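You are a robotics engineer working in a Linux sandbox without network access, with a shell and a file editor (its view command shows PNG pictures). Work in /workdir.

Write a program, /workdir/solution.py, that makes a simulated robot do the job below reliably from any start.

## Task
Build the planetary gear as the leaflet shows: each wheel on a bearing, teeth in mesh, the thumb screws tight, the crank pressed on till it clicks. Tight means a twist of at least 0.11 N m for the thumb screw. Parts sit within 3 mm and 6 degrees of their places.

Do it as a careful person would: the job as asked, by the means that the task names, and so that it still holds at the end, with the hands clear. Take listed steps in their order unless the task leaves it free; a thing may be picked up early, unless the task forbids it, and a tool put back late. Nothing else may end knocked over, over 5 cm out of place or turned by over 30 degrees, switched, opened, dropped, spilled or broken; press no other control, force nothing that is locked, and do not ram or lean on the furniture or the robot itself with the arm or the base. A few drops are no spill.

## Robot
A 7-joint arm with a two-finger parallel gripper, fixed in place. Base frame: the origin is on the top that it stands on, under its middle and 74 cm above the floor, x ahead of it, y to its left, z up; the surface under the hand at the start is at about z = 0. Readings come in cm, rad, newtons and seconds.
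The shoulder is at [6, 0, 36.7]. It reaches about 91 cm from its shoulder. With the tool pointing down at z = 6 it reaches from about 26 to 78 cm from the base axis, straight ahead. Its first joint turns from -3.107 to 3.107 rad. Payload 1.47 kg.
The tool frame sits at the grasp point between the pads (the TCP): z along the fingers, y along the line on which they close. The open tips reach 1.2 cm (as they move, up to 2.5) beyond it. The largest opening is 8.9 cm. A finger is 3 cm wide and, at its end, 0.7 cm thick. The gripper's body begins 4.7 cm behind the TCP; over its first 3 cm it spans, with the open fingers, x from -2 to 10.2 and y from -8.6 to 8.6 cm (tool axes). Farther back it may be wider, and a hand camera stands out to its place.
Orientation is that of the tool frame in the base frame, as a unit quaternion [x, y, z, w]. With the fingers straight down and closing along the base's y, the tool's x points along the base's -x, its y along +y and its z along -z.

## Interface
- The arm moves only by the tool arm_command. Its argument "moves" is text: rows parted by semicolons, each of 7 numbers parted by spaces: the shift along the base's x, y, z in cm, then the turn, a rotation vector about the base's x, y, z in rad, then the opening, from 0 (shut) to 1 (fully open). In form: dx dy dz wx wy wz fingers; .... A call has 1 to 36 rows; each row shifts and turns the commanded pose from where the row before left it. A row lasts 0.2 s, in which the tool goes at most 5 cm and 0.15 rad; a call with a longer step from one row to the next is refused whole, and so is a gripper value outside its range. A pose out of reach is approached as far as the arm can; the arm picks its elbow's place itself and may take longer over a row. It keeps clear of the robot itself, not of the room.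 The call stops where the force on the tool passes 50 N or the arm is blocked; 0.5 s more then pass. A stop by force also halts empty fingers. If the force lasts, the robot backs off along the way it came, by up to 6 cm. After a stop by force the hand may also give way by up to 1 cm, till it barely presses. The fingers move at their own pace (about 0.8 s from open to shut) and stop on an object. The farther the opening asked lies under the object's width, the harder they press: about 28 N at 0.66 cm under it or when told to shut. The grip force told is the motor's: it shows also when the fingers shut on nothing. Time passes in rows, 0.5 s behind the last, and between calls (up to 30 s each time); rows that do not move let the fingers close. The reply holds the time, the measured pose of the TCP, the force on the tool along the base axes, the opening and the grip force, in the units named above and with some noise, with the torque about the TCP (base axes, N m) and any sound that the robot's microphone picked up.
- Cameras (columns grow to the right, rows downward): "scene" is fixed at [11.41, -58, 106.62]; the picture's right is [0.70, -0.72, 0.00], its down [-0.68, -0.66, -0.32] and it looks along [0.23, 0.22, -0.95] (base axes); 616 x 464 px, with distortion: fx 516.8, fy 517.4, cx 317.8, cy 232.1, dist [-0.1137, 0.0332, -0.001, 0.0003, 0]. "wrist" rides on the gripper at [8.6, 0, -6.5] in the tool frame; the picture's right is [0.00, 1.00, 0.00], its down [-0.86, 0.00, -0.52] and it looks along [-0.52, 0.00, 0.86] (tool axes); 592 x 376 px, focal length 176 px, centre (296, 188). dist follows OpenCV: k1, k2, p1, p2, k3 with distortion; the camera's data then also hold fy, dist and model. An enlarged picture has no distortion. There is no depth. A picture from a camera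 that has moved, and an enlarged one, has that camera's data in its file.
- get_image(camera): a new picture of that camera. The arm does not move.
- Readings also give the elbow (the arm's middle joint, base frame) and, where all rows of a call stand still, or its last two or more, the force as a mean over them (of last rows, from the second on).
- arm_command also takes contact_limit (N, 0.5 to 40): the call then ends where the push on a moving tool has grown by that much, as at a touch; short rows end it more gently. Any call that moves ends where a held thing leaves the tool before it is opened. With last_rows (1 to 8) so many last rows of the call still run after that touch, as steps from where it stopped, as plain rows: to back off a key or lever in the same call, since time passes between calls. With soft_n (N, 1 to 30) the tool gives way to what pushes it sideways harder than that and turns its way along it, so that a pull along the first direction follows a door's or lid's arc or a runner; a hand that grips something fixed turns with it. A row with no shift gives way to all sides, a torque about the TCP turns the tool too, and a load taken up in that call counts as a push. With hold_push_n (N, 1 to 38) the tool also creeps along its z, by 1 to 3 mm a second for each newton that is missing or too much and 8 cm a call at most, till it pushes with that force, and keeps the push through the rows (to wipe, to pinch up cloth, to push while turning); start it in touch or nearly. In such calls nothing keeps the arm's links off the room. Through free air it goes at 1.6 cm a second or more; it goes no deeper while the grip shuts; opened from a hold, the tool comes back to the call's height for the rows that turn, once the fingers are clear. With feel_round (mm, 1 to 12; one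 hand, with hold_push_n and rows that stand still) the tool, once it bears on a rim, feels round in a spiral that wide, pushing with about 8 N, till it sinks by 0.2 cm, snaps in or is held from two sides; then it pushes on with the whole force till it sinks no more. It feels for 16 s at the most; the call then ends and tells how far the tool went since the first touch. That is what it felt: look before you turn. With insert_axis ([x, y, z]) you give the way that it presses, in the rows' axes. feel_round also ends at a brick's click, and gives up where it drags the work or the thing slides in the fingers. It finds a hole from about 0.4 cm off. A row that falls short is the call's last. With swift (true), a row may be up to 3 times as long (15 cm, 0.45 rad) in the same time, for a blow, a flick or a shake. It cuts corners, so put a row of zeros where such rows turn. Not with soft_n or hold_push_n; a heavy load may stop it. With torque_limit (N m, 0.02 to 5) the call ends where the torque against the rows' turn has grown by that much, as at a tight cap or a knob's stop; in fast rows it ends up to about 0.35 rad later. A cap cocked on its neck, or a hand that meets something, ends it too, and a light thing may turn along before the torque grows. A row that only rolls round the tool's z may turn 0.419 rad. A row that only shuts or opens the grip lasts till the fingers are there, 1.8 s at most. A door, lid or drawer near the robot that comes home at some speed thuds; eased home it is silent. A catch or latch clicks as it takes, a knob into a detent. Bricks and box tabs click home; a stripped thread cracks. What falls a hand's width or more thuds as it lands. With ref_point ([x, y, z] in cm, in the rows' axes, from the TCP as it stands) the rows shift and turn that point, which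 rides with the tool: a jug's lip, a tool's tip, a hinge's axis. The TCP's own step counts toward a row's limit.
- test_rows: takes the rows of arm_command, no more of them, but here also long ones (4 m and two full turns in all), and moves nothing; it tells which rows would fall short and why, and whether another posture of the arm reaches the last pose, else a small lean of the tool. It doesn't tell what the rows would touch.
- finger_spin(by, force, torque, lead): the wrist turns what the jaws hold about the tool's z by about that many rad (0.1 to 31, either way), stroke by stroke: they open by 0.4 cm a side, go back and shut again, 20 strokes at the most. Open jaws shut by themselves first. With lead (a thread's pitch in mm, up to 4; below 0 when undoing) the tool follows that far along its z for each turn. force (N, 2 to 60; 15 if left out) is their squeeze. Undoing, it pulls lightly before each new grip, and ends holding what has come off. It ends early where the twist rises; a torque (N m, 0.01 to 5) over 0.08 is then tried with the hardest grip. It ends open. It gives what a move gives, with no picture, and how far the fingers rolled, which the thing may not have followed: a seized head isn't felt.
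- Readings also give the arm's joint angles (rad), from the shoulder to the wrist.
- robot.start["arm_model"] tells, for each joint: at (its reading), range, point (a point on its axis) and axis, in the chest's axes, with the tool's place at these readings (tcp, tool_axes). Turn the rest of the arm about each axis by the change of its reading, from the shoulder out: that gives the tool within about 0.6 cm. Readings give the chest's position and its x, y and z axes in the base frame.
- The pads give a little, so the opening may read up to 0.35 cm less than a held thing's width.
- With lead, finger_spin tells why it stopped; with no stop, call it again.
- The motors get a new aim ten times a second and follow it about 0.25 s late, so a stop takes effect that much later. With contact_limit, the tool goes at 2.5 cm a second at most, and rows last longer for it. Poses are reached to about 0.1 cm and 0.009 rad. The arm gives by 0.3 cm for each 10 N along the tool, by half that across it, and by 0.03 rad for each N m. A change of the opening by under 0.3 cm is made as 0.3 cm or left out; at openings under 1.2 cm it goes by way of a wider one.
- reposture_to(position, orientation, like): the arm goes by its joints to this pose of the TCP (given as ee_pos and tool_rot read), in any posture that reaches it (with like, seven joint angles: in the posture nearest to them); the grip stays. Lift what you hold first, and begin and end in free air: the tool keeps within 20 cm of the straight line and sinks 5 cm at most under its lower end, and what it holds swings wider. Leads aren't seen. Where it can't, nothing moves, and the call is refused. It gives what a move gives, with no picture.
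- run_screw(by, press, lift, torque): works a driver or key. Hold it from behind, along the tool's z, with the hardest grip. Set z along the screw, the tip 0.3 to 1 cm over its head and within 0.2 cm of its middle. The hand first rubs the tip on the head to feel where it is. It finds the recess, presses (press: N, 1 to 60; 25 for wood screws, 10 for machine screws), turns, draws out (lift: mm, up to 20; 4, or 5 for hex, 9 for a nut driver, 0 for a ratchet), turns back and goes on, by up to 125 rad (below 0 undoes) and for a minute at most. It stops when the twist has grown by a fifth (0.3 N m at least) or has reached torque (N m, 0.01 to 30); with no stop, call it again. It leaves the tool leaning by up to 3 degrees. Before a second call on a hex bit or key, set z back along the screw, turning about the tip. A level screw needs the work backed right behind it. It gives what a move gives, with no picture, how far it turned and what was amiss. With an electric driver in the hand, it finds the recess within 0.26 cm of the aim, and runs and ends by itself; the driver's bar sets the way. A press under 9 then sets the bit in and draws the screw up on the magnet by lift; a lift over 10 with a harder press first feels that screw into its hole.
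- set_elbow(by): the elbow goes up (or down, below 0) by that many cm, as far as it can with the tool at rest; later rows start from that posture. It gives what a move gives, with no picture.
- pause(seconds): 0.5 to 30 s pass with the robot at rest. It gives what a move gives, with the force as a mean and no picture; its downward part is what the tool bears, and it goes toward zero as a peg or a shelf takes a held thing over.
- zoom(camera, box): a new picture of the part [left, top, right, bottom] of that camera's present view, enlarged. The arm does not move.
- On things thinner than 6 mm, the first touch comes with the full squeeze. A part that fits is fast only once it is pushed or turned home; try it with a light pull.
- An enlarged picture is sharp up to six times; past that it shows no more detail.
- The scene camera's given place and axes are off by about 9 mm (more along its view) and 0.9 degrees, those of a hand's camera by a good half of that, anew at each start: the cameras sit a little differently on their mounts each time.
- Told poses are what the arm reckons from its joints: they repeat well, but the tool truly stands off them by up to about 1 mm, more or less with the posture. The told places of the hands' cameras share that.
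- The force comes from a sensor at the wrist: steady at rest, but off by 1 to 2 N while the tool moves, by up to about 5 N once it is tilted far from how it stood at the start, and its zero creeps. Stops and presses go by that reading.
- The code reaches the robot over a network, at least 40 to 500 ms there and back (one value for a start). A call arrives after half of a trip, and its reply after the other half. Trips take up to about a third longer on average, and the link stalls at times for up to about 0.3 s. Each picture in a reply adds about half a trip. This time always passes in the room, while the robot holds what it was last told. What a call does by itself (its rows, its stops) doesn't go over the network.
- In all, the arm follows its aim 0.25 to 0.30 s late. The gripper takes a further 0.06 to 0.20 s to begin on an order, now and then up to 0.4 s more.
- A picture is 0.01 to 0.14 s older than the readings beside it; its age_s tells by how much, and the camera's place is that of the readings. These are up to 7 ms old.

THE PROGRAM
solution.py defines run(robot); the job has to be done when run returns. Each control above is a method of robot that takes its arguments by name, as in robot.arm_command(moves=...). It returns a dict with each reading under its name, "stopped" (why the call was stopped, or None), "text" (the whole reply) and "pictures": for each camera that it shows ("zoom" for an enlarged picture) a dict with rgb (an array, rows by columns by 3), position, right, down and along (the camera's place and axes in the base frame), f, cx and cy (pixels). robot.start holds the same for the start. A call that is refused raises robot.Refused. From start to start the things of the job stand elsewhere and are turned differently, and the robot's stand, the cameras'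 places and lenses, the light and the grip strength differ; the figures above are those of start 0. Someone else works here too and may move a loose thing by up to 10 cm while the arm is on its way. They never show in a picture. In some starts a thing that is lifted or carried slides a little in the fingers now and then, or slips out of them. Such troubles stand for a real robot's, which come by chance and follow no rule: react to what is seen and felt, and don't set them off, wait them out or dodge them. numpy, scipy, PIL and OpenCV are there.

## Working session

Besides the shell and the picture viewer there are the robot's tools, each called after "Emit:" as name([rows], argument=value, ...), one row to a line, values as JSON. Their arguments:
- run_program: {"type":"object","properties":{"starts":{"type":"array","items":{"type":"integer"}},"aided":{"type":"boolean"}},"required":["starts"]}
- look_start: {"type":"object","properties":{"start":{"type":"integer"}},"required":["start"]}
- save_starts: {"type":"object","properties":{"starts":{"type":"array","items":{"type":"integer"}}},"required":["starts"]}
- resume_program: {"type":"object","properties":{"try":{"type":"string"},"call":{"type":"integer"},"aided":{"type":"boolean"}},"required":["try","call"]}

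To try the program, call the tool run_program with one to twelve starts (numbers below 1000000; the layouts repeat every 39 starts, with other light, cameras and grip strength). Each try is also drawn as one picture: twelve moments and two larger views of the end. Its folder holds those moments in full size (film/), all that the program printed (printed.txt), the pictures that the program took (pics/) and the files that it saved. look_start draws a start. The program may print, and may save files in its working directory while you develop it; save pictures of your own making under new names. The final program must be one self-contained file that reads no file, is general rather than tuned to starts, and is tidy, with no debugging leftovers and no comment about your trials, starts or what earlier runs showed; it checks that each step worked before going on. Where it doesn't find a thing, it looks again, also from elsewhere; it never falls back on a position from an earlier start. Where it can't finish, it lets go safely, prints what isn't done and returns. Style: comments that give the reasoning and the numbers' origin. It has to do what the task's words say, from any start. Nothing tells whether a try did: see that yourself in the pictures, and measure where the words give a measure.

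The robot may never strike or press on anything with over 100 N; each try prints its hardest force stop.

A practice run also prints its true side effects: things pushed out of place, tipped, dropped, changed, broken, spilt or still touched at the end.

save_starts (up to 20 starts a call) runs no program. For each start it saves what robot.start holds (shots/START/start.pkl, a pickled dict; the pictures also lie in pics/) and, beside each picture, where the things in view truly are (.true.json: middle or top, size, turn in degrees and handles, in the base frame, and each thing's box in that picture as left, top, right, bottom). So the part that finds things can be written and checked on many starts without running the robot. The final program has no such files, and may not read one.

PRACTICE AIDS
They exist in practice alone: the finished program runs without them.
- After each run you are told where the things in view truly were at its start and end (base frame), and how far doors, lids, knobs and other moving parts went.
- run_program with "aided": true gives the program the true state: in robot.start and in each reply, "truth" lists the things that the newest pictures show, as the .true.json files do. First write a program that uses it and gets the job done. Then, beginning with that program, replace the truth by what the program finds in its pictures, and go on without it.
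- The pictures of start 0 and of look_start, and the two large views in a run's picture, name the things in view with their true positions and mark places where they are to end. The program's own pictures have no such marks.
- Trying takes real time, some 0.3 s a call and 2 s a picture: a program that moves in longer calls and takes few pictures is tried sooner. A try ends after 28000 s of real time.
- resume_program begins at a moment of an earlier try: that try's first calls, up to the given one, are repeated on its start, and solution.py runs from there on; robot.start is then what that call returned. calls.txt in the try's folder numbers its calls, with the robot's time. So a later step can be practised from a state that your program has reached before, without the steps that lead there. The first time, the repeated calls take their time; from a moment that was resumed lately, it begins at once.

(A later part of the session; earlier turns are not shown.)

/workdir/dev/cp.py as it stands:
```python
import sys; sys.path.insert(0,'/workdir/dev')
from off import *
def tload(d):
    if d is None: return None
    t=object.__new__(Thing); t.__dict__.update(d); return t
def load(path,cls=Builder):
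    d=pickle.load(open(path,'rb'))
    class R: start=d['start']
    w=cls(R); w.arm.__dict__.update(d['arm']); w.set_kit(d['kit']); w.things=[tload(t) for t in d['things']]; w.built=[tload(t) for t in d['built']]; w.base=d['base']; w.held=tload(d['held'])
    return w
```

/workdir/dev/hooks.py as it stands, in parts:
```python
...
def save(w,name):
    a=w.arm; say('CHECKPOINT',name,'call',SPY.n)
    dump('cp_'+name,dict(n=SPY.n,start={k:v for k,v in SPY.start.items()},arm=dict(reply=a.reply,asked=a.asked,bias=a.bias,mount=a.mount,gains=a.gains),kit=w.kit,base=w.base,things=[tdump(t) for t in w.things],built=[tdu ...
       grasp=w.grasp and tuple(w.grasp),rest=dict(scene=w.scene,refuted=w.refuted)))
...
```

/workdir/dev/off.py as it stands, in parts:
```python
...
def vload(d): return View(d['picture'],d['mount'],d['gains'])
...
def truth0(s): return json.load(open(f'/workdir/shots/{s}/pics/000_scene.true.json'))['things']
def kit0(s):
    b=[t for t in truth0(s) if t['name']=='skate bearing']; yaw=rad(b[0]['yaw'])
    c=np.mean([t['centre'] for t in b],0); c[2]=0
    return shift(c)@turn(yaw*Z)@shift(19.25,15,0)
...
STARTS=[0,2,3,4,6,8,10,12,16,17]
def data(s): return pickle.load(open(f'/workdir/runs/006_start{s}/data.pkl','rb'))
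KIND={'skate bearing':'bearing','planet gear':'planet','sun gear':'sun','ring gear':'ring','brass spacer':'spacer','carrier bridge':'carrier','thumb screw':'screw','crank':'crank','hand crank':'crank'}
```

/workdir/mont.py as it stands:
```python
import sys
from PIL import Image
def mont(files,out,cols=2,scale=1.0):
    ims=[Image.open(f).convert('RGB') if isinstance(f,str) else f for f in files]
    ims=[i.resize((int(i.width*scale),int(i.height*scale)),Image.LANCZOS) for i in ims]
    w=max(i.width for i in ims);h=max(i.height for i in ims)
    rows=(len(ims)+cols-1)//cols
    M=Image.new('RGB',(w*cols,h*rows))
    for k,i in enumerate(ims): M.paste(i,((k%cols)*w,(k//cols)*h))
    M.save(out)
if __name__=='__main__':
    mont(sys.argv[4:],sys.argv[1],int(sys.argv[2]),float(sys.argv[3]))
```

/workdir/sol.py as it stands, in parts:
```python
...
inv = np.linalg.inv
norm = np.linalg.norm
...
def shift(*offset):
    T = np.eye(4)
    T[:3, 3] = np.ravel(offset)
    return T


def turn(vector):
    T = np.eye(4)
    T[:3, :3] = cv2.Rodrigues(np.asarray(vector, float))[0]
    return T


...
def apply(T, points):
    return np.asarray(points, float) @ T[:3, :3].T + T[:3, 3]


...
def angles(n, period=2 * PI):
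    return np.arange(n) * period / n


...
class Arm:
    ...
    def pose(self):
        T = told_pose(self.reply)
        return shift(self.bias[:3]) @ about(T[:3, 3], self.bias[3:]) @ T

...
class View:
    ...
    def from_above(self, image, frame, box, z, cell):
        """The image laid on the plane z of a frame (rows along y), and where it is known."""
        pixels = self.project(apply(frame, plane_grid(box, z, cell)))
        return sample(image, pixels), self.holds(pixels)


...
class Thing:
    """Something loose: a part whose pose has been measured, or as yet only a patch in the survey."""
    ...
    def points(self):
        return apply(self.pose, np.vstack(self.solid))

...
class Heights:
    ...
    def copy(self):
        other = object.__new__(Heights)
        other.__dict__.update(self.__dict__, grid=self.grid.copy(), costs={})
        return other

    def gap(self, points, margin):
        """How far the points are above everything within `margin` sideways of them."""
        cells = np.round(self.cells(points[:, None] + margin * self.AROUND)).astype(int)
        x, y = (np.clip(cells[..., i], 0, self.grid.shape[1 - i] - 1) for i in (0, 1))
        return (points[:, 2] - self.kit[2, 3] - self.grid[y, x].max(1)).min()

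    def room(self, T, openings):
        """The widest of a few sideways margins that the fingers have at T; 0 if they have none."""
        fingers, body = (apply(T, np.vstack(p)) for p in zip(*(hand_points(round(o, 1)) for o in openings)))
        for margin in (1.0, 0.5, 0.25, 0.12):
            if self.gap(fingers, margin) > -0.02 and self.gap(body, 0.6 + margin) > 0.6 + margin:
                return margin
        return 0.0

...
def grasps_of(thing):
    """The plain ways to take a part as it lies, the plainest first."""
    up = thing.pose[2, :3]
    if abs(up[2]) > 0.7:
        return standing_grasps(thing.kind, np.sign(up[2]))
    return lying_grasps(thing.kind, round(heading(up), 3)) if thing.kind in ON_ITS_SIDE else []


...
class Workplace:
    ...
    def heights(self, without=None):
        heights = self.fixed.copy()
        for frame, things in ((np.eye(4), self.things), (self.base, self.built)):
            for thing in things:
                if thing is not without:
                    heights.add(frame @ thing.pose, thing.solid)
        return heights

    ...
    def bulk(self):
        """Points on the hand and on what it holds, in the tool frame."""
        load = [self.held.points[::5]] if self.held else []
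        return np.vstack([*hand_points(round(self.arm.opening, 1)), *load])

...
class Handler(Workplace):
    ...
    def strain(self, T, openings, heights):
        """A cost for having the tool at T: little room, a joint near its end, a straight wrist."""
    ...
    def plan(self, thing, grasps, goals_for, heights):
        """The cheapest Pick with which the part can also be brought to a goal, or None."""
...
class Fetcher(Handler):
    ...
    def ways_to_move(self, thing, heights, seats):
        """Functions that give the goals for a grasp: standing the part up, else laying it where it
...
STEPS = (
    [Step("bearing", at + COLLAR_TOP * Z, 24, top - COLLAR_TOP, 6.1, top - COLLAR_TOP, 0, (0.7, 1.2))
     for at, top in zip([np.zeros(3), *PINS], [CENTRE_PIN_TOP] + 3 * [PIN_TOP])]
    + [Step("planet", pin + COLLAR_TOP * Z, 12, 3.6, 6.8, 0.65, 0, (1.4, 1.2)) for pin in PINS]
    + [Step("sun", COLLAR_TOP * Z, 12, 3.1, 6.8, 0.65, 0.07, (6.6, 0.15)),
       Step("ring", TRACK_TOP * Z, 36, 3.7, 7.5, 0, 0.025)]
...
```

```bash
cd /workdir; for s in 0 2 6 8 9 11 12 15 16 17 18 19; do echo "== $s: $(cat runs/021_start$s/printed.txt | tr '\n' ' ' | sed 's/[a-z]*: test drop//g; s/[0-9]* ok [0-9]*; \([0-9]* ok [0-9]*; \)*/ok; /g; s/  */ /g; s/the fingers cannot get at the [a-z]*/NOGET/g; s/ fell to//g' | cut -c1-900)"; done
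```

```text
== 0: ok; [2 bearing [-4.8 -9.4 1.2]] ok; [3 bearing [ 9.3 -4.2 1.2]] ok; [4 planet [6.8 8.5 2.6]] ok; [7 sun [ -2.5 -15.2 2.3]] sun: the sun could not be stood up sun: the way was cut short: stopped in row 4: the held thing left the tool; the commanded pose is now the measured one ok; [9 spacer [-4.1 9.2 1.5]] ok; [12 carrier [12.9 3.1 1.2]] carrier: the way was cut short: stopped in row 5: the held thing left the tool; the commanded pose is now the measured one ok; screw: the way was cut short: stopped in row 4: the held thing left the tool; the commanded pose is now the measured one [13 screw [ 3.9 -12.5 1.7]] ok; [15 screw [ -1.9 -17. 1.7]] END Timeout() 
== 2: ok; [1 bearing [ -8. -10.5 1.3]] ok; [2 bearing [-4.9 -6.5 3.2]] ok; [4 planet [-6.4 3.9 3.7]] ok; [7 sun [-14. -9.2 4.2]] ok; [11 spacer [ 2.4 -11.5 1.6]] ok; [12 carrier [11.4 6.7 1.3]] ok; [13 screw [0.8 9.3 2.2]] ok; [14 screw [0.8 9.3 2.2]] 14 FAILED no screw is to be found 2016 END Timeout() 
== 6: ok; [1 bearing [-10.1 -6.9 1.3]] ok; [2 bearing [-6.6 -4.8 3.2]] ok; [5 planet [ 7.8 -16.5 2.5]] ok; [8 ring [-10.6 -0.2 3.5]] ok; [10 spacer [-8.5 0.6 2. ]] ok; spacer: NOGET spacer: NOGET spacer: NOGET spacer: NOGET spacer: NOGET 11 FAILED gave up 1422 ok; screw: the way was cut short: stopped in row 4: the held thing left the tool; the commanded pose is now the measured one ok; [14 screw [ -5.5 -10.6 1.6]] ok; [16 crank None] ok; 
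== 8: ok; [1 bearing [-3.9 9.7 1.3]] ok; [2 bearing [-2.8 1.3 3.2]] ok; [6 planet [-3. 1.9 4.7]] 6 FAILED no planet is to be found 1198 [7 sun [ 0.2 -8.5 3.5]] ok; [9 spacer [-0.1 14.4 0.8]] ok; spacer: NOGET spacer: NOGET spacer: NOGET spacer: NOGET spacer: NOGET 11 FAILED gave up 1855 ok; [14 screw [-6.2 -0.2 6. ]] END Timeout() 
== 9: ok; [1 bearing [-7.1 -3.7 3.2]] ok; [3 bearing [ 128.3 -159.6 -72.8]] 3 FAILED no bearing is to be found 1569 [4 planet [8.4 3.1 3. ]] ok; [7 sun [-17. 17.8 1.6]] sun: NOGET sun: NOGET END Timeout() 
== 11: [0 bearing [-11. -15.2 1.8]] ok; bearing: the bearing did not find its seat ok; [3 bearing [ -2.4 -10.2 1.2]] ok; [5 planet [-3.9 3. 3.6]] ok; 6 FAILED no planet is to be found 1252 ok; [8 ring [-11.5 -1.1 3.3]] ring: the ring has not stayed in its place ring: the ring has not stayed in its place ring: the ring has not stayed in its place ring: the ring has not stayed in its place 8 FAILED gave up 1764 spacer: the spacer stopped 1.0 cm above its place ok; [10 spacer [ 0.1 -10.2 1.9]] ok; [13 screw [-3.5 2. 4.7]] END Timeout() 
== 12: bearing: the way was cut short: stopped in row 16: the held thing left the tool; the commanded pose is now the measured one ok; [1 bearing [2.5 2.8 3.2]] ok; bearing: the bearing is no longer where it was bearing: the bearing is no longer where it was bearing: the bearing is no longer where it was [3 bearing [12.9 -4.3 1.3]] ok; [6 planet [4.6 1.1 3.7]] ok; [7 sun [12. 0.8 3.4]] sun: the sun could not be stood up sun: the sun is no longer where it was sun: the sun is no longer where it was sun: the sun is no longer where it was 7 FAILED gave up 1786 ring: the way was cut short: stopped in row 1: the held thing left the tool; the commanded pose is now the measured one ok; [9 spacer [-0.6 -9.2 1.6]] ok; [12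 carrier [19. 4.9 1.3]] ok; END Timeout() 
== 15: ok; [2 bearing [-9.3 -1.4 1.3]] ok; [3 bearing [-5.8 -6.2 3.2]] ok; planet: the planet is no longer where it was [6 planet [13.1 3.8 1.6]] planet: the planet was 0.7 cm off its height when pressed planet: the planet was 0.7 cm off its height when pressed planet: the planet was 0.7 cm off its height when pressed 6 FAILED gave up 1165 [7 sun [ 4.4 -13.1 2.4]] sun: the crank is no longer where it was ok; [10 spacer [-8.6 -5.1 2. ]] ok; spacer: the spacer stopped 0.6 cm above its place spacer: the spacer stopped 0.6 cm above its place spacer: the way was cut short: stopped in row 5: the held thing left the tool; the commanded pose is now the measured one spacer: the spacer stopped 0.4 cm above its place spacer: the spacer stopped 0.4 cm above its place 11 FAILED gave up 2216 gave up [12 carrier [9.5 3.6 2.4]] END Timeout() 
== 16: ok; [1 bearing [8.6 0. 1.9]] ok; [2 bearing [19.6 -3.8 1.3]] ok; bearing: no free way for the hand bearing: no free way for the hand bearing: no free way for the hand bearing: no free way for the hand bearing: no free way for the hand 3 FAILED gave up 538 planet: no free way for the hand planet: no free way for the hand planet: no free way for the hand planet: no free way for the hand planet: no free way for the hand 4 FAILED gave up 542 planet: no free way for the hand planet: no free way for the hand planet: no free way for the hand planet: no free way for the hand planet: no free way for the hand 5 FAILED gave up 547 planet: no free way for the hand planet: no free way for the hand planet: no free way for the hand planet: no free way for the hand planet: no free way for the hand 6 FAILED gave up 552 sun: no free way for the hand sun: no free way for the hand sun: no free way for the h
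== 17: ok; [2 bearing [-2.9 -7.3 3.2]] ok; [3 bearing [ 2.9 -3.8 3.2]] bearing: NOGET bearing: NOGET bearing: NOGET bearing: NOGET 3 FAILED gave up 986 [4 planet [-6.8 -2.6 3.7]] ok; planet: the planet was 0.4 cm off its height when pressed planet: the planet was 0.3 cm off its height when pressed planet: the planet was 0.3 cm off its height when pressed ok; [7 sun [18.8 0.7 2.4]] sun: the sun could not be stood up sun: the sun could not be stood up END Timeout() 
== 18: ok; [1 bearing [ 4.6 -4.9 3.4]] ok; [2 bearing [-1.5 -1.6 3.3]] ok; bearing: NOGET bearing: NOGET bearing: NOGET bearing: NOGET bearing: the bearing is no longer where it was 3 FAILED gave up 1129 ok; planet: the planet was 0.4 cm off its height when pressed planet: the planet was 0.4 cm off its height when pressed planet: the planet was 0.4 cm off its height when pressed planet: the planet was 0.4 cm off its height when pressed planet: the planet was 0.3 cm off its height when pressed 5 FAILED gave up 1725 [6 planet [ 0. -0.1 4.6]] ok; sun: the sun stopped 1.7 cm above its place sun: the sun stopped 1.7 cm above its place sun: the sun stopped 1.7 cm above its place sun: the sun stopped 1.7 cm above its place sun: the sun stopped 1.7 cm above its place 7 FAILED gave up 2174 gave up [8 ring [-10.4 3. 3. ]] END Timeout() 
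== 19: ok; [1 bearing [4.7 0. 3.2]] ok; bearing: NOGET bearing: NOGET bearing: NOGET bearing: NOGET bearing: NOGET 3 FAILED gave up 514 ok; [6 planet [ 8.8 -0.1 2.7]] planet: a pose is out of reach planet: a pose is out of reach planet: a pose is out of reach planet: a pose is out of reach 6 FAILED gave up 773 [7 sun [ 1.2 -4. 6.2]] sun: the sun is no longer where it was ok; [9 spacer [2.8 1.8 3.5]] ok; spacer: NOGET spacer: NOGET spacer: NOGET spacer: NOGET spacer: NOGET 10 FAILED gave up 1298 spacer: NOGET spacer: NOGET spacer: NOGET spacer: NOGET spacer: NOGET 11 FAILED gave up 1465 carrier: the carrier has not stayed in its place carrier: the carrier has not stayed in its place carrier: the carrier has not stayed in its place carrier: the carrier has not stayed in its place carrier: the carrier has not stayed in its place 12 FAILED gave up 1760 [13 screw [4. 0.9 4.4]] ok; [14 screw [4. 0.9 
```

```bash
cd /workdir; show(){ echo "== $1 $2"; n=$(grep -n "$2" runs/021_start$1/log.txt | head -1| cut -d: -f1); tail -n +$n runs/021_start$1/log.txt | grep "^#" | grep -v "^# fit\|^# step\|^# stir\|^# lower\|^# locate" | sed 's/  */ /g' | cut -c1-${4:-150} | head -$3; }; show 11 "DROP 5" 8; show 11 "CHECKPOINT 6" 14; show 8 "DROP 6" 10; show 16 "DROP 2" 30; show 19 "DROP 6" 14; show 15 "DROP 6" 22
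```

```text
== 11 DROP 5
# DROP 5 planet [-3.96 3.1 10.53] now [-3.87 3.04 3.65]
# TROUBLE test drop
# survey 4 [('pla', -20, -8, 0.8), ('pla', -4, 3, 1.0), ('spa', 0, -19, 0.9), ('spa', 9, 11, 0.6), ('rin', -19, 4, 0.8), ('car', -4, 13, 0.8)]
# examine 548 planet 0.3 merit 0.96 [-2.27 2.98 4.88] tilt 142.92
# survey 4 [('pla', -20, -8, 0.8), ('spa', 0, -19, 0.9), ('spa', 9, 11, 0.6), ('rin', -19, 4, 0.8), ('car', -4, 13, 0.8)]
# examine 562 planet 0.97 merit 0.79 [-19.58 -8.03 0.88] tilt 0.0
# plan planet direct None
# plan planet grasp standing ('cost', 0.6, 'open', 5.26, 'z.up', -0.98, 'cam', -0.2)
== 11 CHECKPOINT 6
# CHECKPOINT 6 call 620
# survey 1 [('spa', 9, 11, 0.6), ('car', -4, 13, 0.8)]
# survey 1 [('spa', 0, -19, 0.9)]
# survey 1 [('rin', -19, 4, 0.8)]
# survey 1 []
# survey 1 [('sun', 23, 3, 1.0), ('scr', 17, 4, 2.1)]
# survey 1 [('cra', 11, -5, 1.0), ('scr', 26, -10, 2.1), ('scr', 20, -21, 2.0), ('scr', 15, -4, 1.6)]
# survey 1 []
# survey 1 []
# survey 1 []
# survey 1 [('spa', 29, -15, 0.9)]
# survey 1 []
# survey 1 []
# survey 1 []
== 8 DROP 6
# DROP 6 planet [-2.14 0.96 10.55] now [-3.04 1.88 4.7 ]
# TROUBLE test drop
# survey 4 [('pla', -4, 2, 0.8), ('sun', -14, -22, 0.8), ('rin', -20, 4, 0.8), ('scr', 11, 11, 1.8), ('scr', 10, 16, 1.2), ('scr', 2, 16, 1.2)]
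# examine 543 planet 0.3 merit 0.79 [-2.77 1.42 4.91] tilt 161.71
# survey 4 [('sun', -14, -22, 0.8), ('rin', -19, 4, 0.8), ('scr', 11, 11, 1.8), ('scr', 10, 16, 1.2), ('scr', 4, 16, 0.3)]
# survey 1 [('scr', 11, 11, 1.7), ('scr', 10, 16, 1.2), ('scr', 2, 16, 1.2)]
# survey 1 [('rin', -20, 4, 0.8)]
# survey 1 []
# survey 1 [('sun', -14, -22, 0.8)]
# survey 1 [('spa', 26, 10, 0.8), ('cra', 25, 4, 0.7), ('scr', 12, 11, 2.1), ('scr', 22, 4, 1.4), ('scr', 14, 16, 1.2)]
== 16 DROP 2
# DROP 2 bearing [16.31 -0.05 7.86] now [19.59 -3.79 1.3 ]
# TROUBLE test drop
# survey 4 [('pla', 16, -21, 0.8), ('spa', -1, -21, 1.0), ('spa', 6, -19, 0.7), ('spa', 19, -15, 0.7), ('sun', 1, 13, 1.0), ('car', 13, 11, 0.8), ('cr
# examine 264 bearing 0.99 merit 1.29 [19.54 -3.87 0.76] tilt 0.0
# examine 268 crank 0.91 merit 0.99 [13.34 -5.97 2.06] tilt 89.86
# plan bearing direct ('cost', 0.0, 'open', 3.4, 'z.up', -1.0, 'cam', 0.0)
# picked bearing 2.17 [ 0.04 0. 0.09 0. -0.01 -0. ]
# goal 0.88
# worked bearing 3.21
# pressed 0.06
# BUILT bearing t 454.0 base [ 0.01 -0.01 -0.01] 0.0
# CHECKPOINT 3 call 314
# survey 1 [('sun', 1, 13, 1.0), ('scr', 9, 0, 2.4)]
# survey 1 [('spa', -1, -21, 1.0), ('spa', 6, -19, 0.7), ('scr', 1, -10, 1.8)]
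# survey 1 [('rin', -19, 4, 0.8)]
# survey 1 [('pla', -10, -21, 0.9)]
# survey 1 [('car', 13, 11, 0.8), ('scr', 14, 2, 2.2)]
# survey 1 [('pla', 16, -21, 0.8), ('spa', 19, -16, 0.7), ('cra', 15, -7, 1.0), ('scr', 23, -10, 2.0), ('scr', 17, -10, 1.3)]
# survey 1 []
# survey 1 [('pla', -27, -8, 0.8)]
# survey 1 []
# survey 1 []
# survey 1 []
# survey 1 []
# TROUBLE no free way for the hand
# TROUBLE no free way for the hand
# TROUBLE no free way for the hand
# TROUBLE no free way for the hand
# TROUBLE no free way for the hand
# FAILED 3 gave up
== 19 DROP 6
# DROP 6 planet [ 9.39 0.3 10.51] now [ 8.79 -0.1 2.71]
# TROUBLE test drop
# survey 4 [('pla', 9, 0, 0.7), ('spa', 2, -11, 0.8), ('spa', 0, 15, 0.6), ('sun', 17, -17, 1.0), ('car', 21, 2, 0.8), ('cra', 10, -17, 0.9), ('bea', 
# examine 479 planet 0.94 merit 0.71 [ 8.52 -0.17 2.18] tilt 37.06
# examine 483 bearing 1.0 merit 1.11 [ 4.88 -0.07 2.72] tilt 0.0
# plan planet direct ('cost', 0.8, 'open', 4.66, 'z.up', -1.0, 'cam', 0.0)
# TROUBLE a pose is out of reach
# survey 4 [('pla', 9, -1, 0.7), ('spa', 2, -11, 0.8), ('spa', 0, 15, 0.7), ('sun', 17, -17, 1.0), ('car', 21, 2, 0.8), ('cra', 9, -17, 0.9), ('bea', 
# examine 498 planet 0.94 merit 0.72 [ 8.49 -0.16 2.07] tilt 37.25
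# examine 502 bearing 0.99 merit 1.15 [ 4.9 -0.06 2.72] tilt 0.0
# plan planet direct ('cost', 1.6, 'open', 5.26, 'z.up', -1.0, 'cam', 0.0)
# TROUBLE a pose is out of reach
# survey 4 [('pla', 9, -1, 0.7), ('spa', 2, -11, 0.8), ('spa', 0, 15, 0.7), ('sun', 17, -17, 1.0), ('car', 21, 2, 0.8), ('cra', 10, -17, 0.9), ('bea',
# examine 517 planet 0.94 merit 0.72 [ 8.5 -0.18 2.14] tilt 37.13
== 15 DROP 6
# DROP 6 planet [ 7.23 3.4 10.59] now [13.14 3.76 1.57]
# TROUBLE test drop
# survey 4 [('pla', 13, 4, 0.8), ('spa', 15, -19, 1.0), ('spa', 27, -11, 0.6), ('spa', 11, 10, 0.7), ('sun', 10, -22, 0.9), ('car', 18, 10, 0.8), ('cr
# examine 458 planet 0.97 merit 0.76 [13.14 3.69 0.87] tilt 0.0
# examine 462 carrier 0.89 merit 0.85 [17.62 9.28 0.85] tilt 0.0
# plan planet direct ('cost', 0.0, 'open', 5.26, 'z.up', -1.0, 'cam', 0.0)
# picked planet 4.04 [-0.05 0. -0. -0. 0. 0. ]
# goal 0.61
# worked planet 0.71
# pressed 0.71
# pressed 0.68
# pressed 0.68
# TROUBLE the planet was 0.7 cm off its height when pressed
# survey 6 [('pla', 3, -3, 0.7), ('spa', 15, -19, 1.0), ('spa', 27, -11, 0.6), ('spa', 11, 10, 0.7), ('sun', 10, -22, 0.9), ('rin', -19, 4, 0.7), ('ca
# examine 571 planet 0.94 merit 0.71 [ 2.94 -1.94 3.65] tilt 0.0
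# examine 575 crank 0.91 merit 0.89 [ 5.21 -14.11 2.12] tilt 89.22
# plan planet direct ('cost', 0.0, 'open', 5.26, 'z.up', -1.0, 'cam', 0.0)
# picked planet 4.04 [-0.01 0. 0.06 -0. -0. -0. ]
# goal 0.61
# worked planet 0.61
# pressed 0.7
# pressed 0.69
```

```bash
cd /workdir; n=$(grep -n "no free way" runs/021_start16/log.txt | head -1| cut -d: -f1); sed -n "$((n-12)),$((n+4))p" runs/021_start16/log.txt | cut -c1-200; cat > dev/t_x.py <<'E'
import sys; sys.path.insert(0,'/workdir/dev')
from cp import *
w=load('/workdir/runs/021_start16/cp_4.pkl')
print(w.kit, w.arm.pose, w.arm.joints, apply(inv(w.kit),w.arm.position))
H=w.heights(); b=w.bulk()
for dz in (0,3,6,10): print(dz,H.gap(apply(shift(0,0,dz)@w.arm.pose,b),1.2))
for t in w.things: print(t.kind,t.measured,t.merit,apply(inv(w.kit),t.middle),t.points[:,2].max())
E
python3 dev/t_x.py
```

```text
338 arm_com 36  t510.2 [-4.15 -12.6 25.36] F[0.2 -0.2 -0.4] T[0.03 0.03 0.02] o8.89 g0.2 q[-1.8 -1.0 -0.3 2.9 -0.3 1.4 -2.2]  
339 zoom
# survey 1 []
340 arm_com 36  t516.4 [16.58 -12.66 36.73] F[0.6 0.2 -0.4] T[-0.04 0.11 0.0] o8.89 g0.1 q[-1.4 -1.0 0.4 2.6 0.2 1.7 -3.1]  {'out of reach approached as far as the arm can': "row 23 (row 23: the arm w
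341 arm_com 21  t517.2 [16.57 -12.67 36.72] F[0.6 0.1 -0.4] T[-0.03 0.12 0.0] o8.89 g0.1 q[-1.4 -1.0 0.4 2.6 0.2 1.7 -3.1]  {'out of reach approached as far as the arm can': "row 1 (row 1: the arm wou
342 arm_com 2  t518.3 [16.58 -12.66 40.11] F[0.9 0.3 -0.3] T[-0.05 0.17 0.01] o8.89 g0.0 q[-1.4 -1.0 0.4 2.5 0.2 1.8 -3.1]  {'out of reach approached as far as the arm can': "row 2 (row 2: the arm wou
343 repostu 1  t524.5 [5.22 17.46 41.64] F[0.2 -0.7 -0.1] T[0.07 0.03 -0.01] o8.89 g0.1 q[1.7 -0.8 -0.0 2.4 -0.0 1.8 -2.9]  
344 arm_com 1  t525.4 [5.23 17.46 41.64] F[0.2 -0.7 0.1] T[0.07 0.03 -0.01] o8.89 g0.1 q[1.7 -0.8 -0.0 2.4 -0.0 1.8 -2.9]  
345 arm_com 2  t526.5 [5.23 17.46 36.72] F[0.1 -0.8 0.3] T[0.09 0.02 0.0] o8.89 g0.1 q[1.8 -0.9 -0.1 2.6 -0.1 1.7 -2.8]  
346 arm_com 31 {'contact_limit': 8} t533.3 [5.25 17.41 24.66] F[0.4 -0.8 0.4] T[0.09 0.05 -0.01] o8.89 g0.0 q[1.8 -0.8 -0.1 2.9 -0.1 1.3 -2.8]  
347 zoom
# survey 1 []
# TROUBLE no free way for the hand
348 arm_com 1  t534.8 [5.21 17.49 25.11] F[0.3 -0.7 0.1] T[0.07 0.03 -0.01] o8.89 g0.0 q[1.8 -0.8 -0.1 2.9 -0.1 1.3 -2.8]  
# TROUBLE no free way for the hand
349 arm_com 1  t535.8 [5.22 17.44 25.65] F[0.3 -0.9 0.1] T[0.1 0.03 -0.02] o8.89 g0.1 q[1.8 -0.8 -0.1 2.9 -0.1 1.3 -2.8]  
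# TROUBLE no free way for the hand
[[ 1.    -0.001  0.    48.405]
 [ 0.001  1.     0.     2.762]
 [ 0.     0.     1.    -0.098]
 [ 0.     0.     0.     1.   ]] [[-0.156 -0.986  0.059  5.143]
 [-0.963  0.139 -0.23  17.475]
 [ 0.219 -0.093 -0.971 29.728]
 [ 0.     0.     0.     1.   ]] [ 1.772 -0.871 -0.089  2.779 -0.093  1.473 -2.817] [-43.244  14.765  29.826]
0 -4.818085754134756
3 -1.8180857541347564
6 1.1819142458652436
10 5.181914245865244
sun False 0.9990985576923077 [ 1.343 12.531  3.8  ] 7.502263746548461
screw False 2.3977373 [ 8.75  -0.063  1.4  ] 2.702263746548462
spacer False 0.990967741935484 [ -0.688 -21.375   1.55 ] 3.0022637465484623
spacer False 0.6727430555555556 [  6.469 -18.656   1.55 ] 3.0022637465484623
screw False 1.7784376 [  1.    -10.062   1.4  ] 2.702263746548462
spacer False 0.10228634850166483 [-14.063  18.596   1.5  ] 2.902263746548462
ring False 0.7595365922577 [-19.438   3.812   1.6  ] 3.1022637465484624
screw False 0.2 [-7.062 17.062  1.4  ] 2.702263746548462
screw False 0.2 [-10.812  17.312   1.4  ] 2.702263746548462
screw False 0.2 [-14.625  17.5     1.4  ] 2.702263746548462
screw False 0.2 [-17.813  17.75    1.4  ] 2.702263746548462
planet False 0.8578483245149912 [-10.219 -21.094   1.6  ] 3.1022637465484624
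carrier False 0.8214702450408402 [13.127 10.596  1.1  ] 2.1022637465484624
screw False 2.1941257 [14.062  2.25   1.4  ] 2.702263746548462
planet False 0.8269296157769467 [ 15.906 -21.376   1.6  ] 3.1022637465484624
spacer False 0.6901041666666666 [ 18.844 -15.5     1.55 ] 3.0022637465484623
crank False 0.9945609945609947 [14.906 -7.469  1.8  ] 3.5022637465484623
screw False 1.9924262 [22.625 -9.5    1.4  ] 2.702263746548462
screw False 1.3366777 [ 17.   -10.25   1.4 ] 2.702263746548462
screw False 0.2 [-21.563  18.312   1.4  ] 2.702263746548462
screw False 0.2 [-24.062  18.375   1.4  ] 2.702263746548462
screw False 0.2 [-29.     18.812   1.4  ] 2.702263746548462
planet False 0.789354105809802 [-26.844  -7.969   1.6  ] 3.1022637465484624
planet False 0.19000000000000003 [37.438  9.     1.5  ] 2.902263746548462
crank False 0.1464949928469242 [37.594  0.531  1.5  ] 2.902263746548462
spacer False 0.1807058823529412 [37.5   -7.969  1.5  ] 2.902263746548462
sun False 0.15347014065021902 [ 37.375 -16.532   1.5  ] 2.902263746548462
ring False 0.06274181547619048 [37.469 -8.062  1.5  ] 2.902263746548462
```

```bash
cd /workdir; python3 mont.py v/a.png 3 0.9 shots/0/pics/000_scene.png shots/8/pics/000_scene.png shots/9/pics/000_scene.png shots/3/pics/000_scene.png shots/12/pics/000_scene.png shots/16/pics/000_scene.png; python3 - <<'E'
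import sys; sys.path.insert(0,'/workdir/dev')
from off import *
for s in (0,8,9,3):
    k=kit0(s); print(s,[(t['name'],np.round(apply(inv(k),t['centre']),1).tolist(),t.get('size')) for t in truth0(s) if t['name'] not in KIND])
E
```

```text
0 []
8 []
9 []
3 []
```

View /workdir/v/a.png

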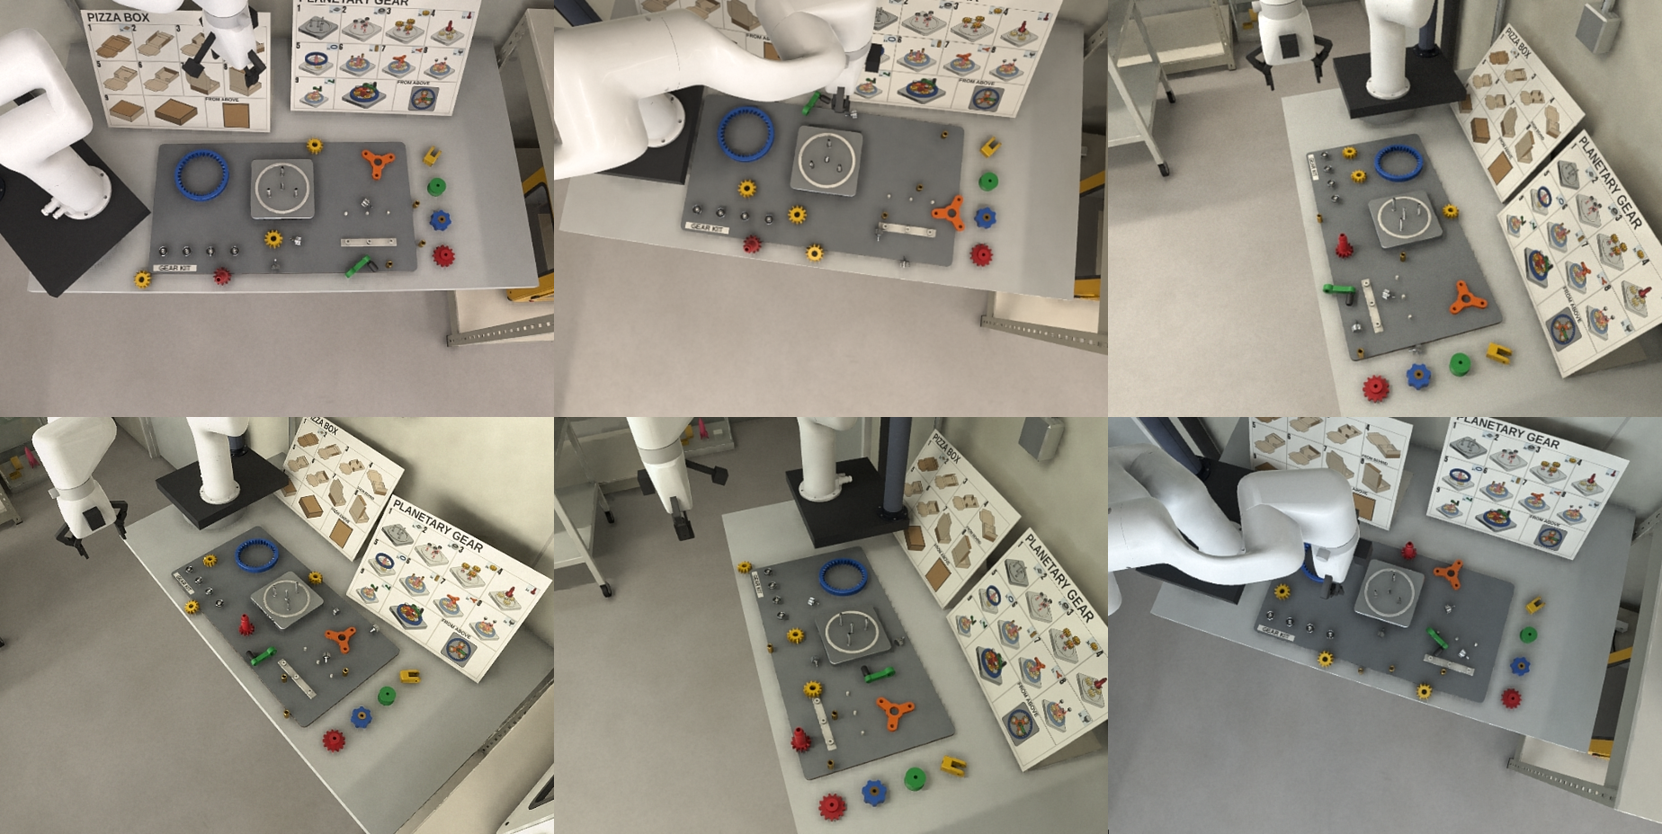

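```bash
cd /workdir; for c in "8 11" "6 11" "17 3" "18 3" "19 3" "19 10" "9 7" "12 7"; do set -- $c; echo "== $c"; n=$(grep -n "CHECKPOINT $2 " runs/021_start$1/log.txt | head -1| cut -d: -f1); tail -n +$n runs/021_start$1/log.txt | grep "^# exam\|^# TROU" | sed 's/  */ /g' | cut -c1-110 | head -7; done
```

```text
== 8 11
# examine 920 spacer 0.94 merit 0.64 [-0.22 13.41 0.73] tilt 90.0
# examine 924 screw 0.31 merit 1.17 [ 2.84 17.15 0.97] tilt 90.0
# examine 928 screw 0.4 merit 1.25 [ 6.42 16.38 0.21] tilt 64.17
# TROUBLE the fingers cannot get at the spacer
# examine 941 spacer 0.94 merit 0.64 [-0.23 13.42 0.73] tilt 90.0
# examine 945 screw 0.31 merit 0.3 [ 5.91 17.09 0.2 ] tilt 64.17
# examine 949 screw 0.33 merit 0.31 [10.49 19.04 0.92] tilt 90.0
== 6 11
# examine 803 spacer 0.87 merit 1.0 [-8.6 0.61 0.83] tilt 0.0
# TROUBLE the fingers cannot get at the spacer
# examine 816 spacer 0.83 merit 0.93 [-8.59 0.6 0.83] tilt 0.0
# TROUBLE the fingers cannot get at the spacer
# examine 829 spacer 0.84 merit 0.95 [-8.59 0.59 0.86] tilt 0.0
# TROUBLE the fingers cannot get at the spacer
# examine 842 spacer 0.83 merit 0.94 [-8.62 0.6 0.79] tilt 0.0
== 17 3
# examine 252 bearing 0.98 merit 1.09 [-2.87 -7.19 2.72] tilt 0.0
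# TROUBLE test drop
# examine 313 bearing 0.99 merit 4.76 [ 2.94 -3.64 2.72] tilt 0.0
# examine 317 crank 0.96 merit 0.9 [ 7.59 -16.44 2.05] tilt 89.21
# examine 321 screw 0.79 merit 2.06 [11.72 -9.04 1.71] tilt 90.0
# examine 325 spacer 0.93 merit 0.95 [11.83 2.33 0.79] tilt 0.0
# examine 347 bearing 0.99 merit 1.0 [ 2.92 -3.65 2.54] tilt 1.16
== 18 3
# examine 352 bearing 0.96 merit 1.02 [-1.31 -1.77 2.73] tilt 0.0
# examine 356 crank 0.93 merit 0.98 [11.66 1.37 2.04] tilt 91.03
# TROUBLE the fingers cannot get at the bearing
# examine 370 bearing 0.92 merit 1.03 [-1.27 -1.72 2.72] tilt 0.0
# TROUBLE the fingers cannot get at the bearing
# examine 393 bearing 0.67 merit 1.09 [-3.06 -1.85 3.25] tilt 7.52
# examine 434 bearing 0.98 merit 4.63 [-1.32 -1.79 2.77] tilt 0.0
== 19 3
# examine 302 bearing 0.99 merit 1.09 [ 4.87 -0.07 2.72] tilt 0.0
# TROUBLE the fingers cannot get at the bearing
# examine 315 bearing 0.99 merit 1.11 [ 4.88 -0.07 2.72] tilt 0.0
# TROUBLE the fingers cannot get at the bearing
# examine 328 bearing 0.99 merit 1.11 [ 4.89 -0.06 2.72] tilt 0.0
# TROUBLE the fingers cannot get at the bearing
# examine 341 bearing 0.99 merit 1.08 [ 4.88 -0.07 2.73] tilt 0.0
== 19 10
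# examine 781 spacer 0.95 merit 0.64 [ 0.07 13.73 0.71] tilt 90.0
# examine 785 spacer 0.21 merit 0.59 [1.36 1.71 3.92] tilt 107.43
# examine 801 spacer 0.95 merit 0.64 [ 0.05 13.73 0.71] tilt 90.0
# TROUBLE the fingers cannot get at the spacer
# examine 818 spacer 0.95 merit 0.65 [ 0.06 13.72 0.72] tilt 90.0
# TROUBLE the fingers cannot get at the spacer
# examine 835 spacer 0.95 merit 0.64 [ 0.06 13.73 0.71] tilt 90.0
== 9 7
# examine 1098 sun 0.96 merit 0.87 [ 4.81 -15.89 0.74] tilt 0.0
# TROUBLE test drop
# examine 1163 sun 0.44 merit 0.15 [ 38.35 -16.58 -1.33] tilt 22.83
# examine 1171 sun 0.95 merit 0.15 [-19.18 20.24 2.59] tilt 106.6
# examine 1175 ring 0.99 merit 0.75 [-19.48 4.09 0.82] tilt 0.0
# examine 1196 sun 0.94 merit 1.0 [-19.23 20.21 2.46] tilt 105.21
# examine 1216 sun 0.94 merit 1.0 [-19.24 20.2 2.34] tilt 105.51
== 12 7
# examine 590 sun 0.93 merit 0.86 [ 23.19 -18.78 0.75] tilt 0.0
# examine 609 sun 0.95 merit 1.0 [ 9.03 -13.96 0.83] tilt 0.0
# TROUBLE test drop
# examine 640 sun 0.89 merit 0.79 [8.76 1.64 2.89] tilt 80.29
# examine 644 crank 0.44 merit 0.86 [13.52 6.13 1.65] tilt 92.53
# examine 648 screw 0.3 merit 1.19 [12.94 -0.14 1. ] tilt 64.17
# examine 652 carrier 0.94 merit 0.88 [22.37 2.11 0.85] tilt 0.0
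```

```bash
cd /workdir; cat > dev/t_why.py <<'E'
import sys; sys.path.insert(0,'/workdir/dev')
from cp import *
import sol
def case(s,i,ex,run='021',show=True):
    w=load(f'/workdir/runs/{run}_start{s}/cp_{i}.pkl'); d=pickle.load(open(f'/workdir/runs/{run}_start{s}/ex{ex}.pkl','rb'))
    th=Thing(d['kind'],d['pose']); w.things=[t for t in w.things if norm((t.middle-th.middle)[:2])>2]+[th]
    w.built=[b for b in w.built if b.pose[2,3]>-5]
    H=w.heights(th); seats=[w.base@shift(STEPS[i].place)@turn(a*Z) for a in angles(STEPS[i].turns)]
    print('==',s,i,th.kind,apply(inv(w.kit),th.middle),'axis',(inv(w.kit)@th.pose)[:3,2],'reach',round(norm((th.middle-w.arm.kin.shoulder)[:2])))
    t0=time.time()
    fit=[g for g in grasps_of(th) if g.fitting]; p=w.plan(th,fit,lambda g:seats,H); print('  direct',p and (round(p.grasp.cost,2),p.opening))
    for f in (grasps_of,awkward_grasps):
        G=f(th); room=[g for g in G if H.room(th.pose@g.pose,(g.width+.6,g.width))]; ok=[g for g in room if w.strain(th.pose@g.pose,(g.width+.6,g.width),H)<np.inf]
        print('  ',f.__name__,len(G),'room',len(room),'strain ok',len(ok),[(way.__name__,(lambda p:p and round(p.grasp.cost,2))(w.plan(th,G,way,H))) for way in w.ways_to_move(th,H,seats)],round(time.time()-t0,1))
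    return w,th,H
CASES=[(8,11,920),(19,10,781),(6,11,803),(17,3,313),(18,3,352),(19,3,302),(9,7,1171),(12,7,640),(0,7,651),(19,6,479)]
if __name__=='__main__':
    for c in (eval(sys.argv[1]) if len(sys.argv)>1 else CASES): case(*c)
E
python3 dev/t_why.py
```

```text
== 8 11 spacer [-0.195 14.512  0.734] axis [0.027 1.    0.   ] reach 39
  direct None
   grasps_of 220 room 1 strain ok 0 [('standing', None), ('lying', None)] 3.0
   awkward_grasps 560 room 0 strain ok 0 [('standing', None), ('lying', None)] 9.0
== 19 10 spacer [ 0.089 14.835  0.711] axis [ 0.012  1.    -0.   ] reach 48
  direct None
   grasps_of 220 room 0 strain ok 0 [('standing', None), ('lying', None)] 2.5
   awkward_grasps 560 room 0 strain ok 0 [('standing', None), ('lying', None)] 8.4
== 6 11 spacer [-8.596  0.615  1.94 ] axis [-0. -0.  1.] reach 34
  direct None
   grasps_of 624 room 4 strain ok 0 [('standing', None)] 4.9
   awkward_grasps 0 room 0 strain ok 0 [('standing', None)] 4.9
== 17 3 bearing [ 2.936 -3.641  3.069] axis [ 0. -0.  1.] reach 48
  direct None
   grasps_of 312 room 0 strain ok 0 [('standing', None)] 2.5
   awkward_grasps 0 room 0 strain ok 0 [('standing', None)] 2.5
== 18 3 bearing [-1.312 -1.772  3.077] axis [-0.  0.  1.] reach 44
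  direct None
   grasps_of 312 room 0 strain ok 0 [('standing', None)] 2.1
   awkward_grasps 0 room 0 strain ok 0 [('standing', None)] 2.1
== 19 3 bearing [ 4.874 -0.066  3.07 ] axis [ 0. -0.  1.] reach 49
  direct None
   grasps_of 312 room 0 strain ok 0 [('standing', None)] 2.5
   awkward_grasps 0 room 0 strain ok 0 [('standing', None)] 2.5
== 9 7 sun [-17.545  18.492   2.307] axis [ 0.662 -0.693 -0.286] reach 27
  direct None
   grasps_of 62 room 0 strain ok 0 [('standing', None), ('lying', None)] 1.6
   awkward_grasps 188 room 0 strain ok 0 [('standing', None), ('lying', None)] 4.3
== 12 7 sun [11.695  1.473  3.009] axis [ 0.955 -0.244  0.169] reach 60
  direct None
   grasps_of 68 room 25 strain ok 6 [('standing', np.float64(1.28)), ('lying', np.float64(1.02))] 1.4
   awkward_grasps 196 room 91 strain ok 40 [('standing', None), ('lying', 0.0)] 4.8
== 0 7 sun [  8.731 -12.222   3.034] axis [-0.839 -0.47  -0.274] reach 54
  direct None
   grasps_of 62 room 28 strain ok 26 [('standing', None), ('lying', np.float64(0.82))] 1.6
   awkward_grasps 188 room 176 strain ok 133 [('standing', None), ('lying', 0.13)] 4.9
== 19 6 planet [ 8.945 -0.168  2.741] axis [0.603 0.001 0.798] reach 53
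  direct (0.8, 4.659999999999999)
   grasps_of 312 room 141 strain ok 103 [('standing', 0.8)] 2.5
   awkward_grasps 0 room 0 strain ok 0 [('standing', None)] 2.6
```

```bash
cd /workdir; cat > dev/t_leaf.py <<'E'
import sys; sys.path.insert(0,'/workdir/dev')
from off import *
rows=[]
for s in STARTS:
    D=data(s); kit=D['kit']; out=np.zeros((150,900,3),np.uint8)
    for b,d in D['survey']:
        v=vload(d)
        if b[2]<-10: continue
        box=(b[0],b[1],10,25); im,kn=v.from_above(v.rgb,kit,box,0,0.1)
        x0=int((b[0]+45)*10); im=np.clip(im*kn[...,None],0,255).astype(np.uint8)
        w=min(im.shape[1],900-x0); out[:,x0:x0+w]=im[:150,:w]
    out=out[::-1].copy()
    for y in (13,15,20): out[int((25-y)*10),::6]=(255,0,0)
    rows.append(out)
Image.fromarray(np.hstack([np.vstack(rows[:5]),np.vstack(rows[5:])])).save('v/a.png')
print([b for b,d in D['survey']])
E
python3 dev/t_leaf.py
```

```text
[(-37, -21, -25, -3), (-21, -5, -25, -3), (-5, 11, -25, -3), (11, 27, -25, -3), (27, 43, -25, -3), (27, 43, -3, 19), (11, 27, -3, 19), (-5, 11, -3, 19), (-21, -5, -3, 19), (-37, -21, -3, 19)]
```

View /workdir/v/a.png

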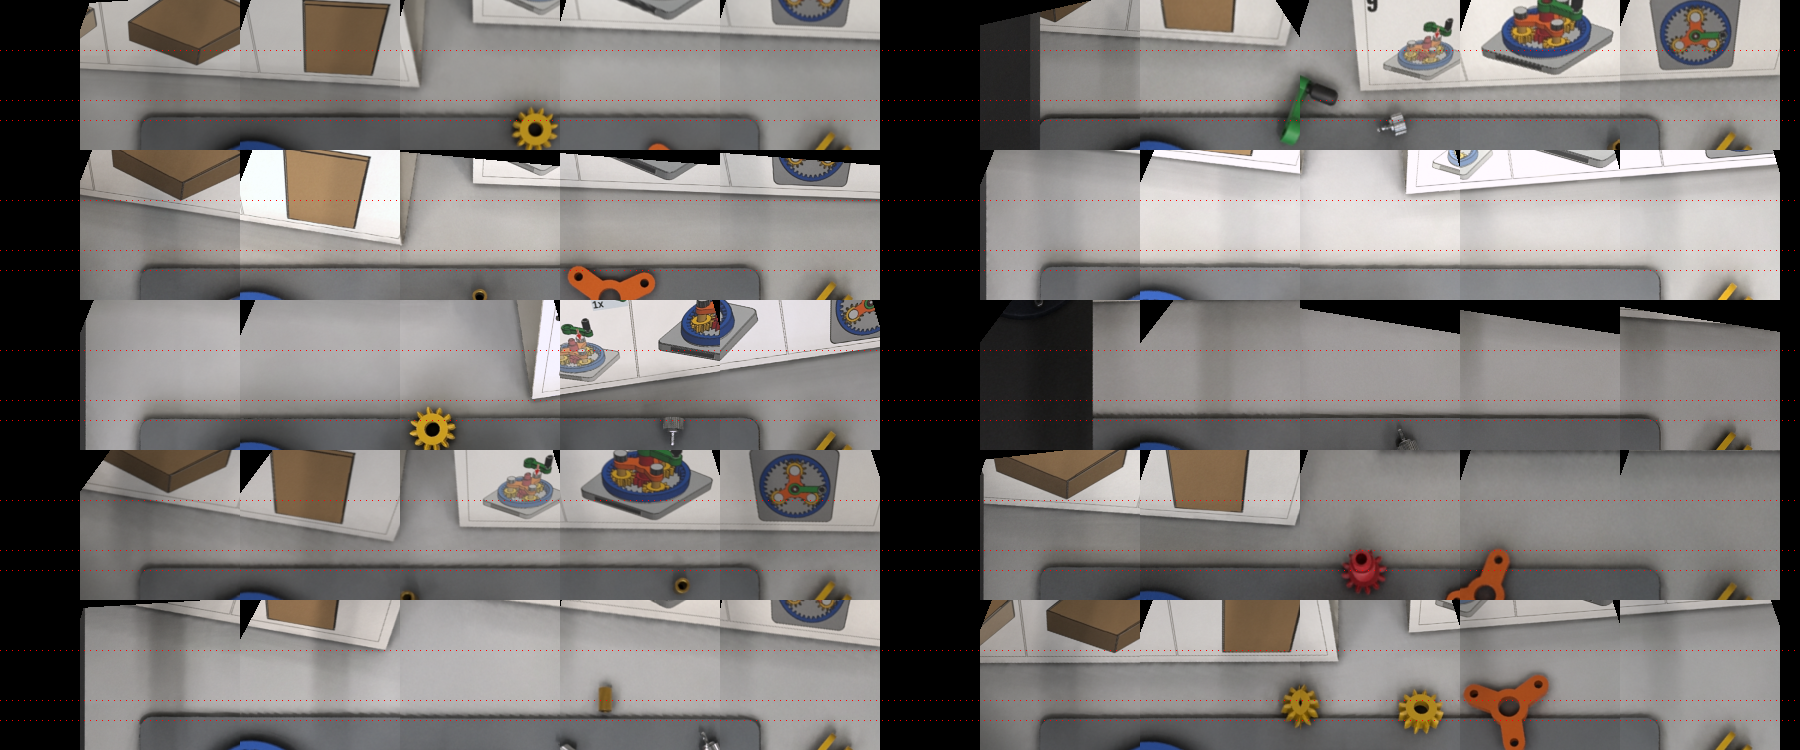

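```bash
cd /workdir; cp -r src src_v021; ls runs/020_start1 | head -20; ls runs/020_start1/pics | head -30; cat runs/020_start1/pics/*zoom.json 2>/dev/null | head -c 600
```

```text
after12.pkl
after12.png
after15.pkl
after15.png
after16.pkl
after16.png
after3.pkl
after3.png
after7.pkl
after7.png
after8.pkl
after8.png
calls.txt
cp_0.pkl
cp_1.pkl
cp_10.pkl
cp_11.pkl
cp_12.pkl
cp_13.pkl
cp_14.pkl
000_scene.json
000_scene.png
000_wrist.json
000_wrist.png
003_zoom.json
003_zoom.png
007_zoom.json
007_zoom.png
010_zoom.json
010_zoom.png
014_zoom.json
014_zoom.png
017_zoom.json
017_zoom.png
021_zoom.json
021_zoom.png
025_zoom.json
025_zoom.png
030_zoom.json
030_zoom.png
034_zoom.json
034_zoom.png
037_zoom.json
037_zoom.png
039_zoom.json
039_zoom.png
043_zoom.json
043_zoom.png
045_zoom.json
045_zoom.png
{"position": [41.06, -35.41, 36.0], "right": [-0.7524, 0.6587, 0.0015], "down": [0.5654, 0.6448, 0.5144], "along": [0.3379, 0.3879, -0.8575], "f": 441.4, "cx": 210.8, "cy": 428.6, "age_s": 0.09}{"position": [39.25, -28.44, 22.05], "right": [-0.6489, -0.7609, -0.0034], "down": [-0.757, 0.6451, 0.1035], "along": [-0.0766, 0.0697, -0.9946], "f": 465.4, "cx": 296.0, "cy": 248.8, "age_s": 0.104}{"position": [40.76, -38.8, 20.48], "right": [-0.6459, -0.7635, -0.0005], "down": [-0.6556, 0.5543, 0.5127], "along": [-0.3912, 0.3315, -0.8586], "f": 486.9, "cx": 481.2, "cy": 284.8, "age_s": 0.082}{"positi
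```

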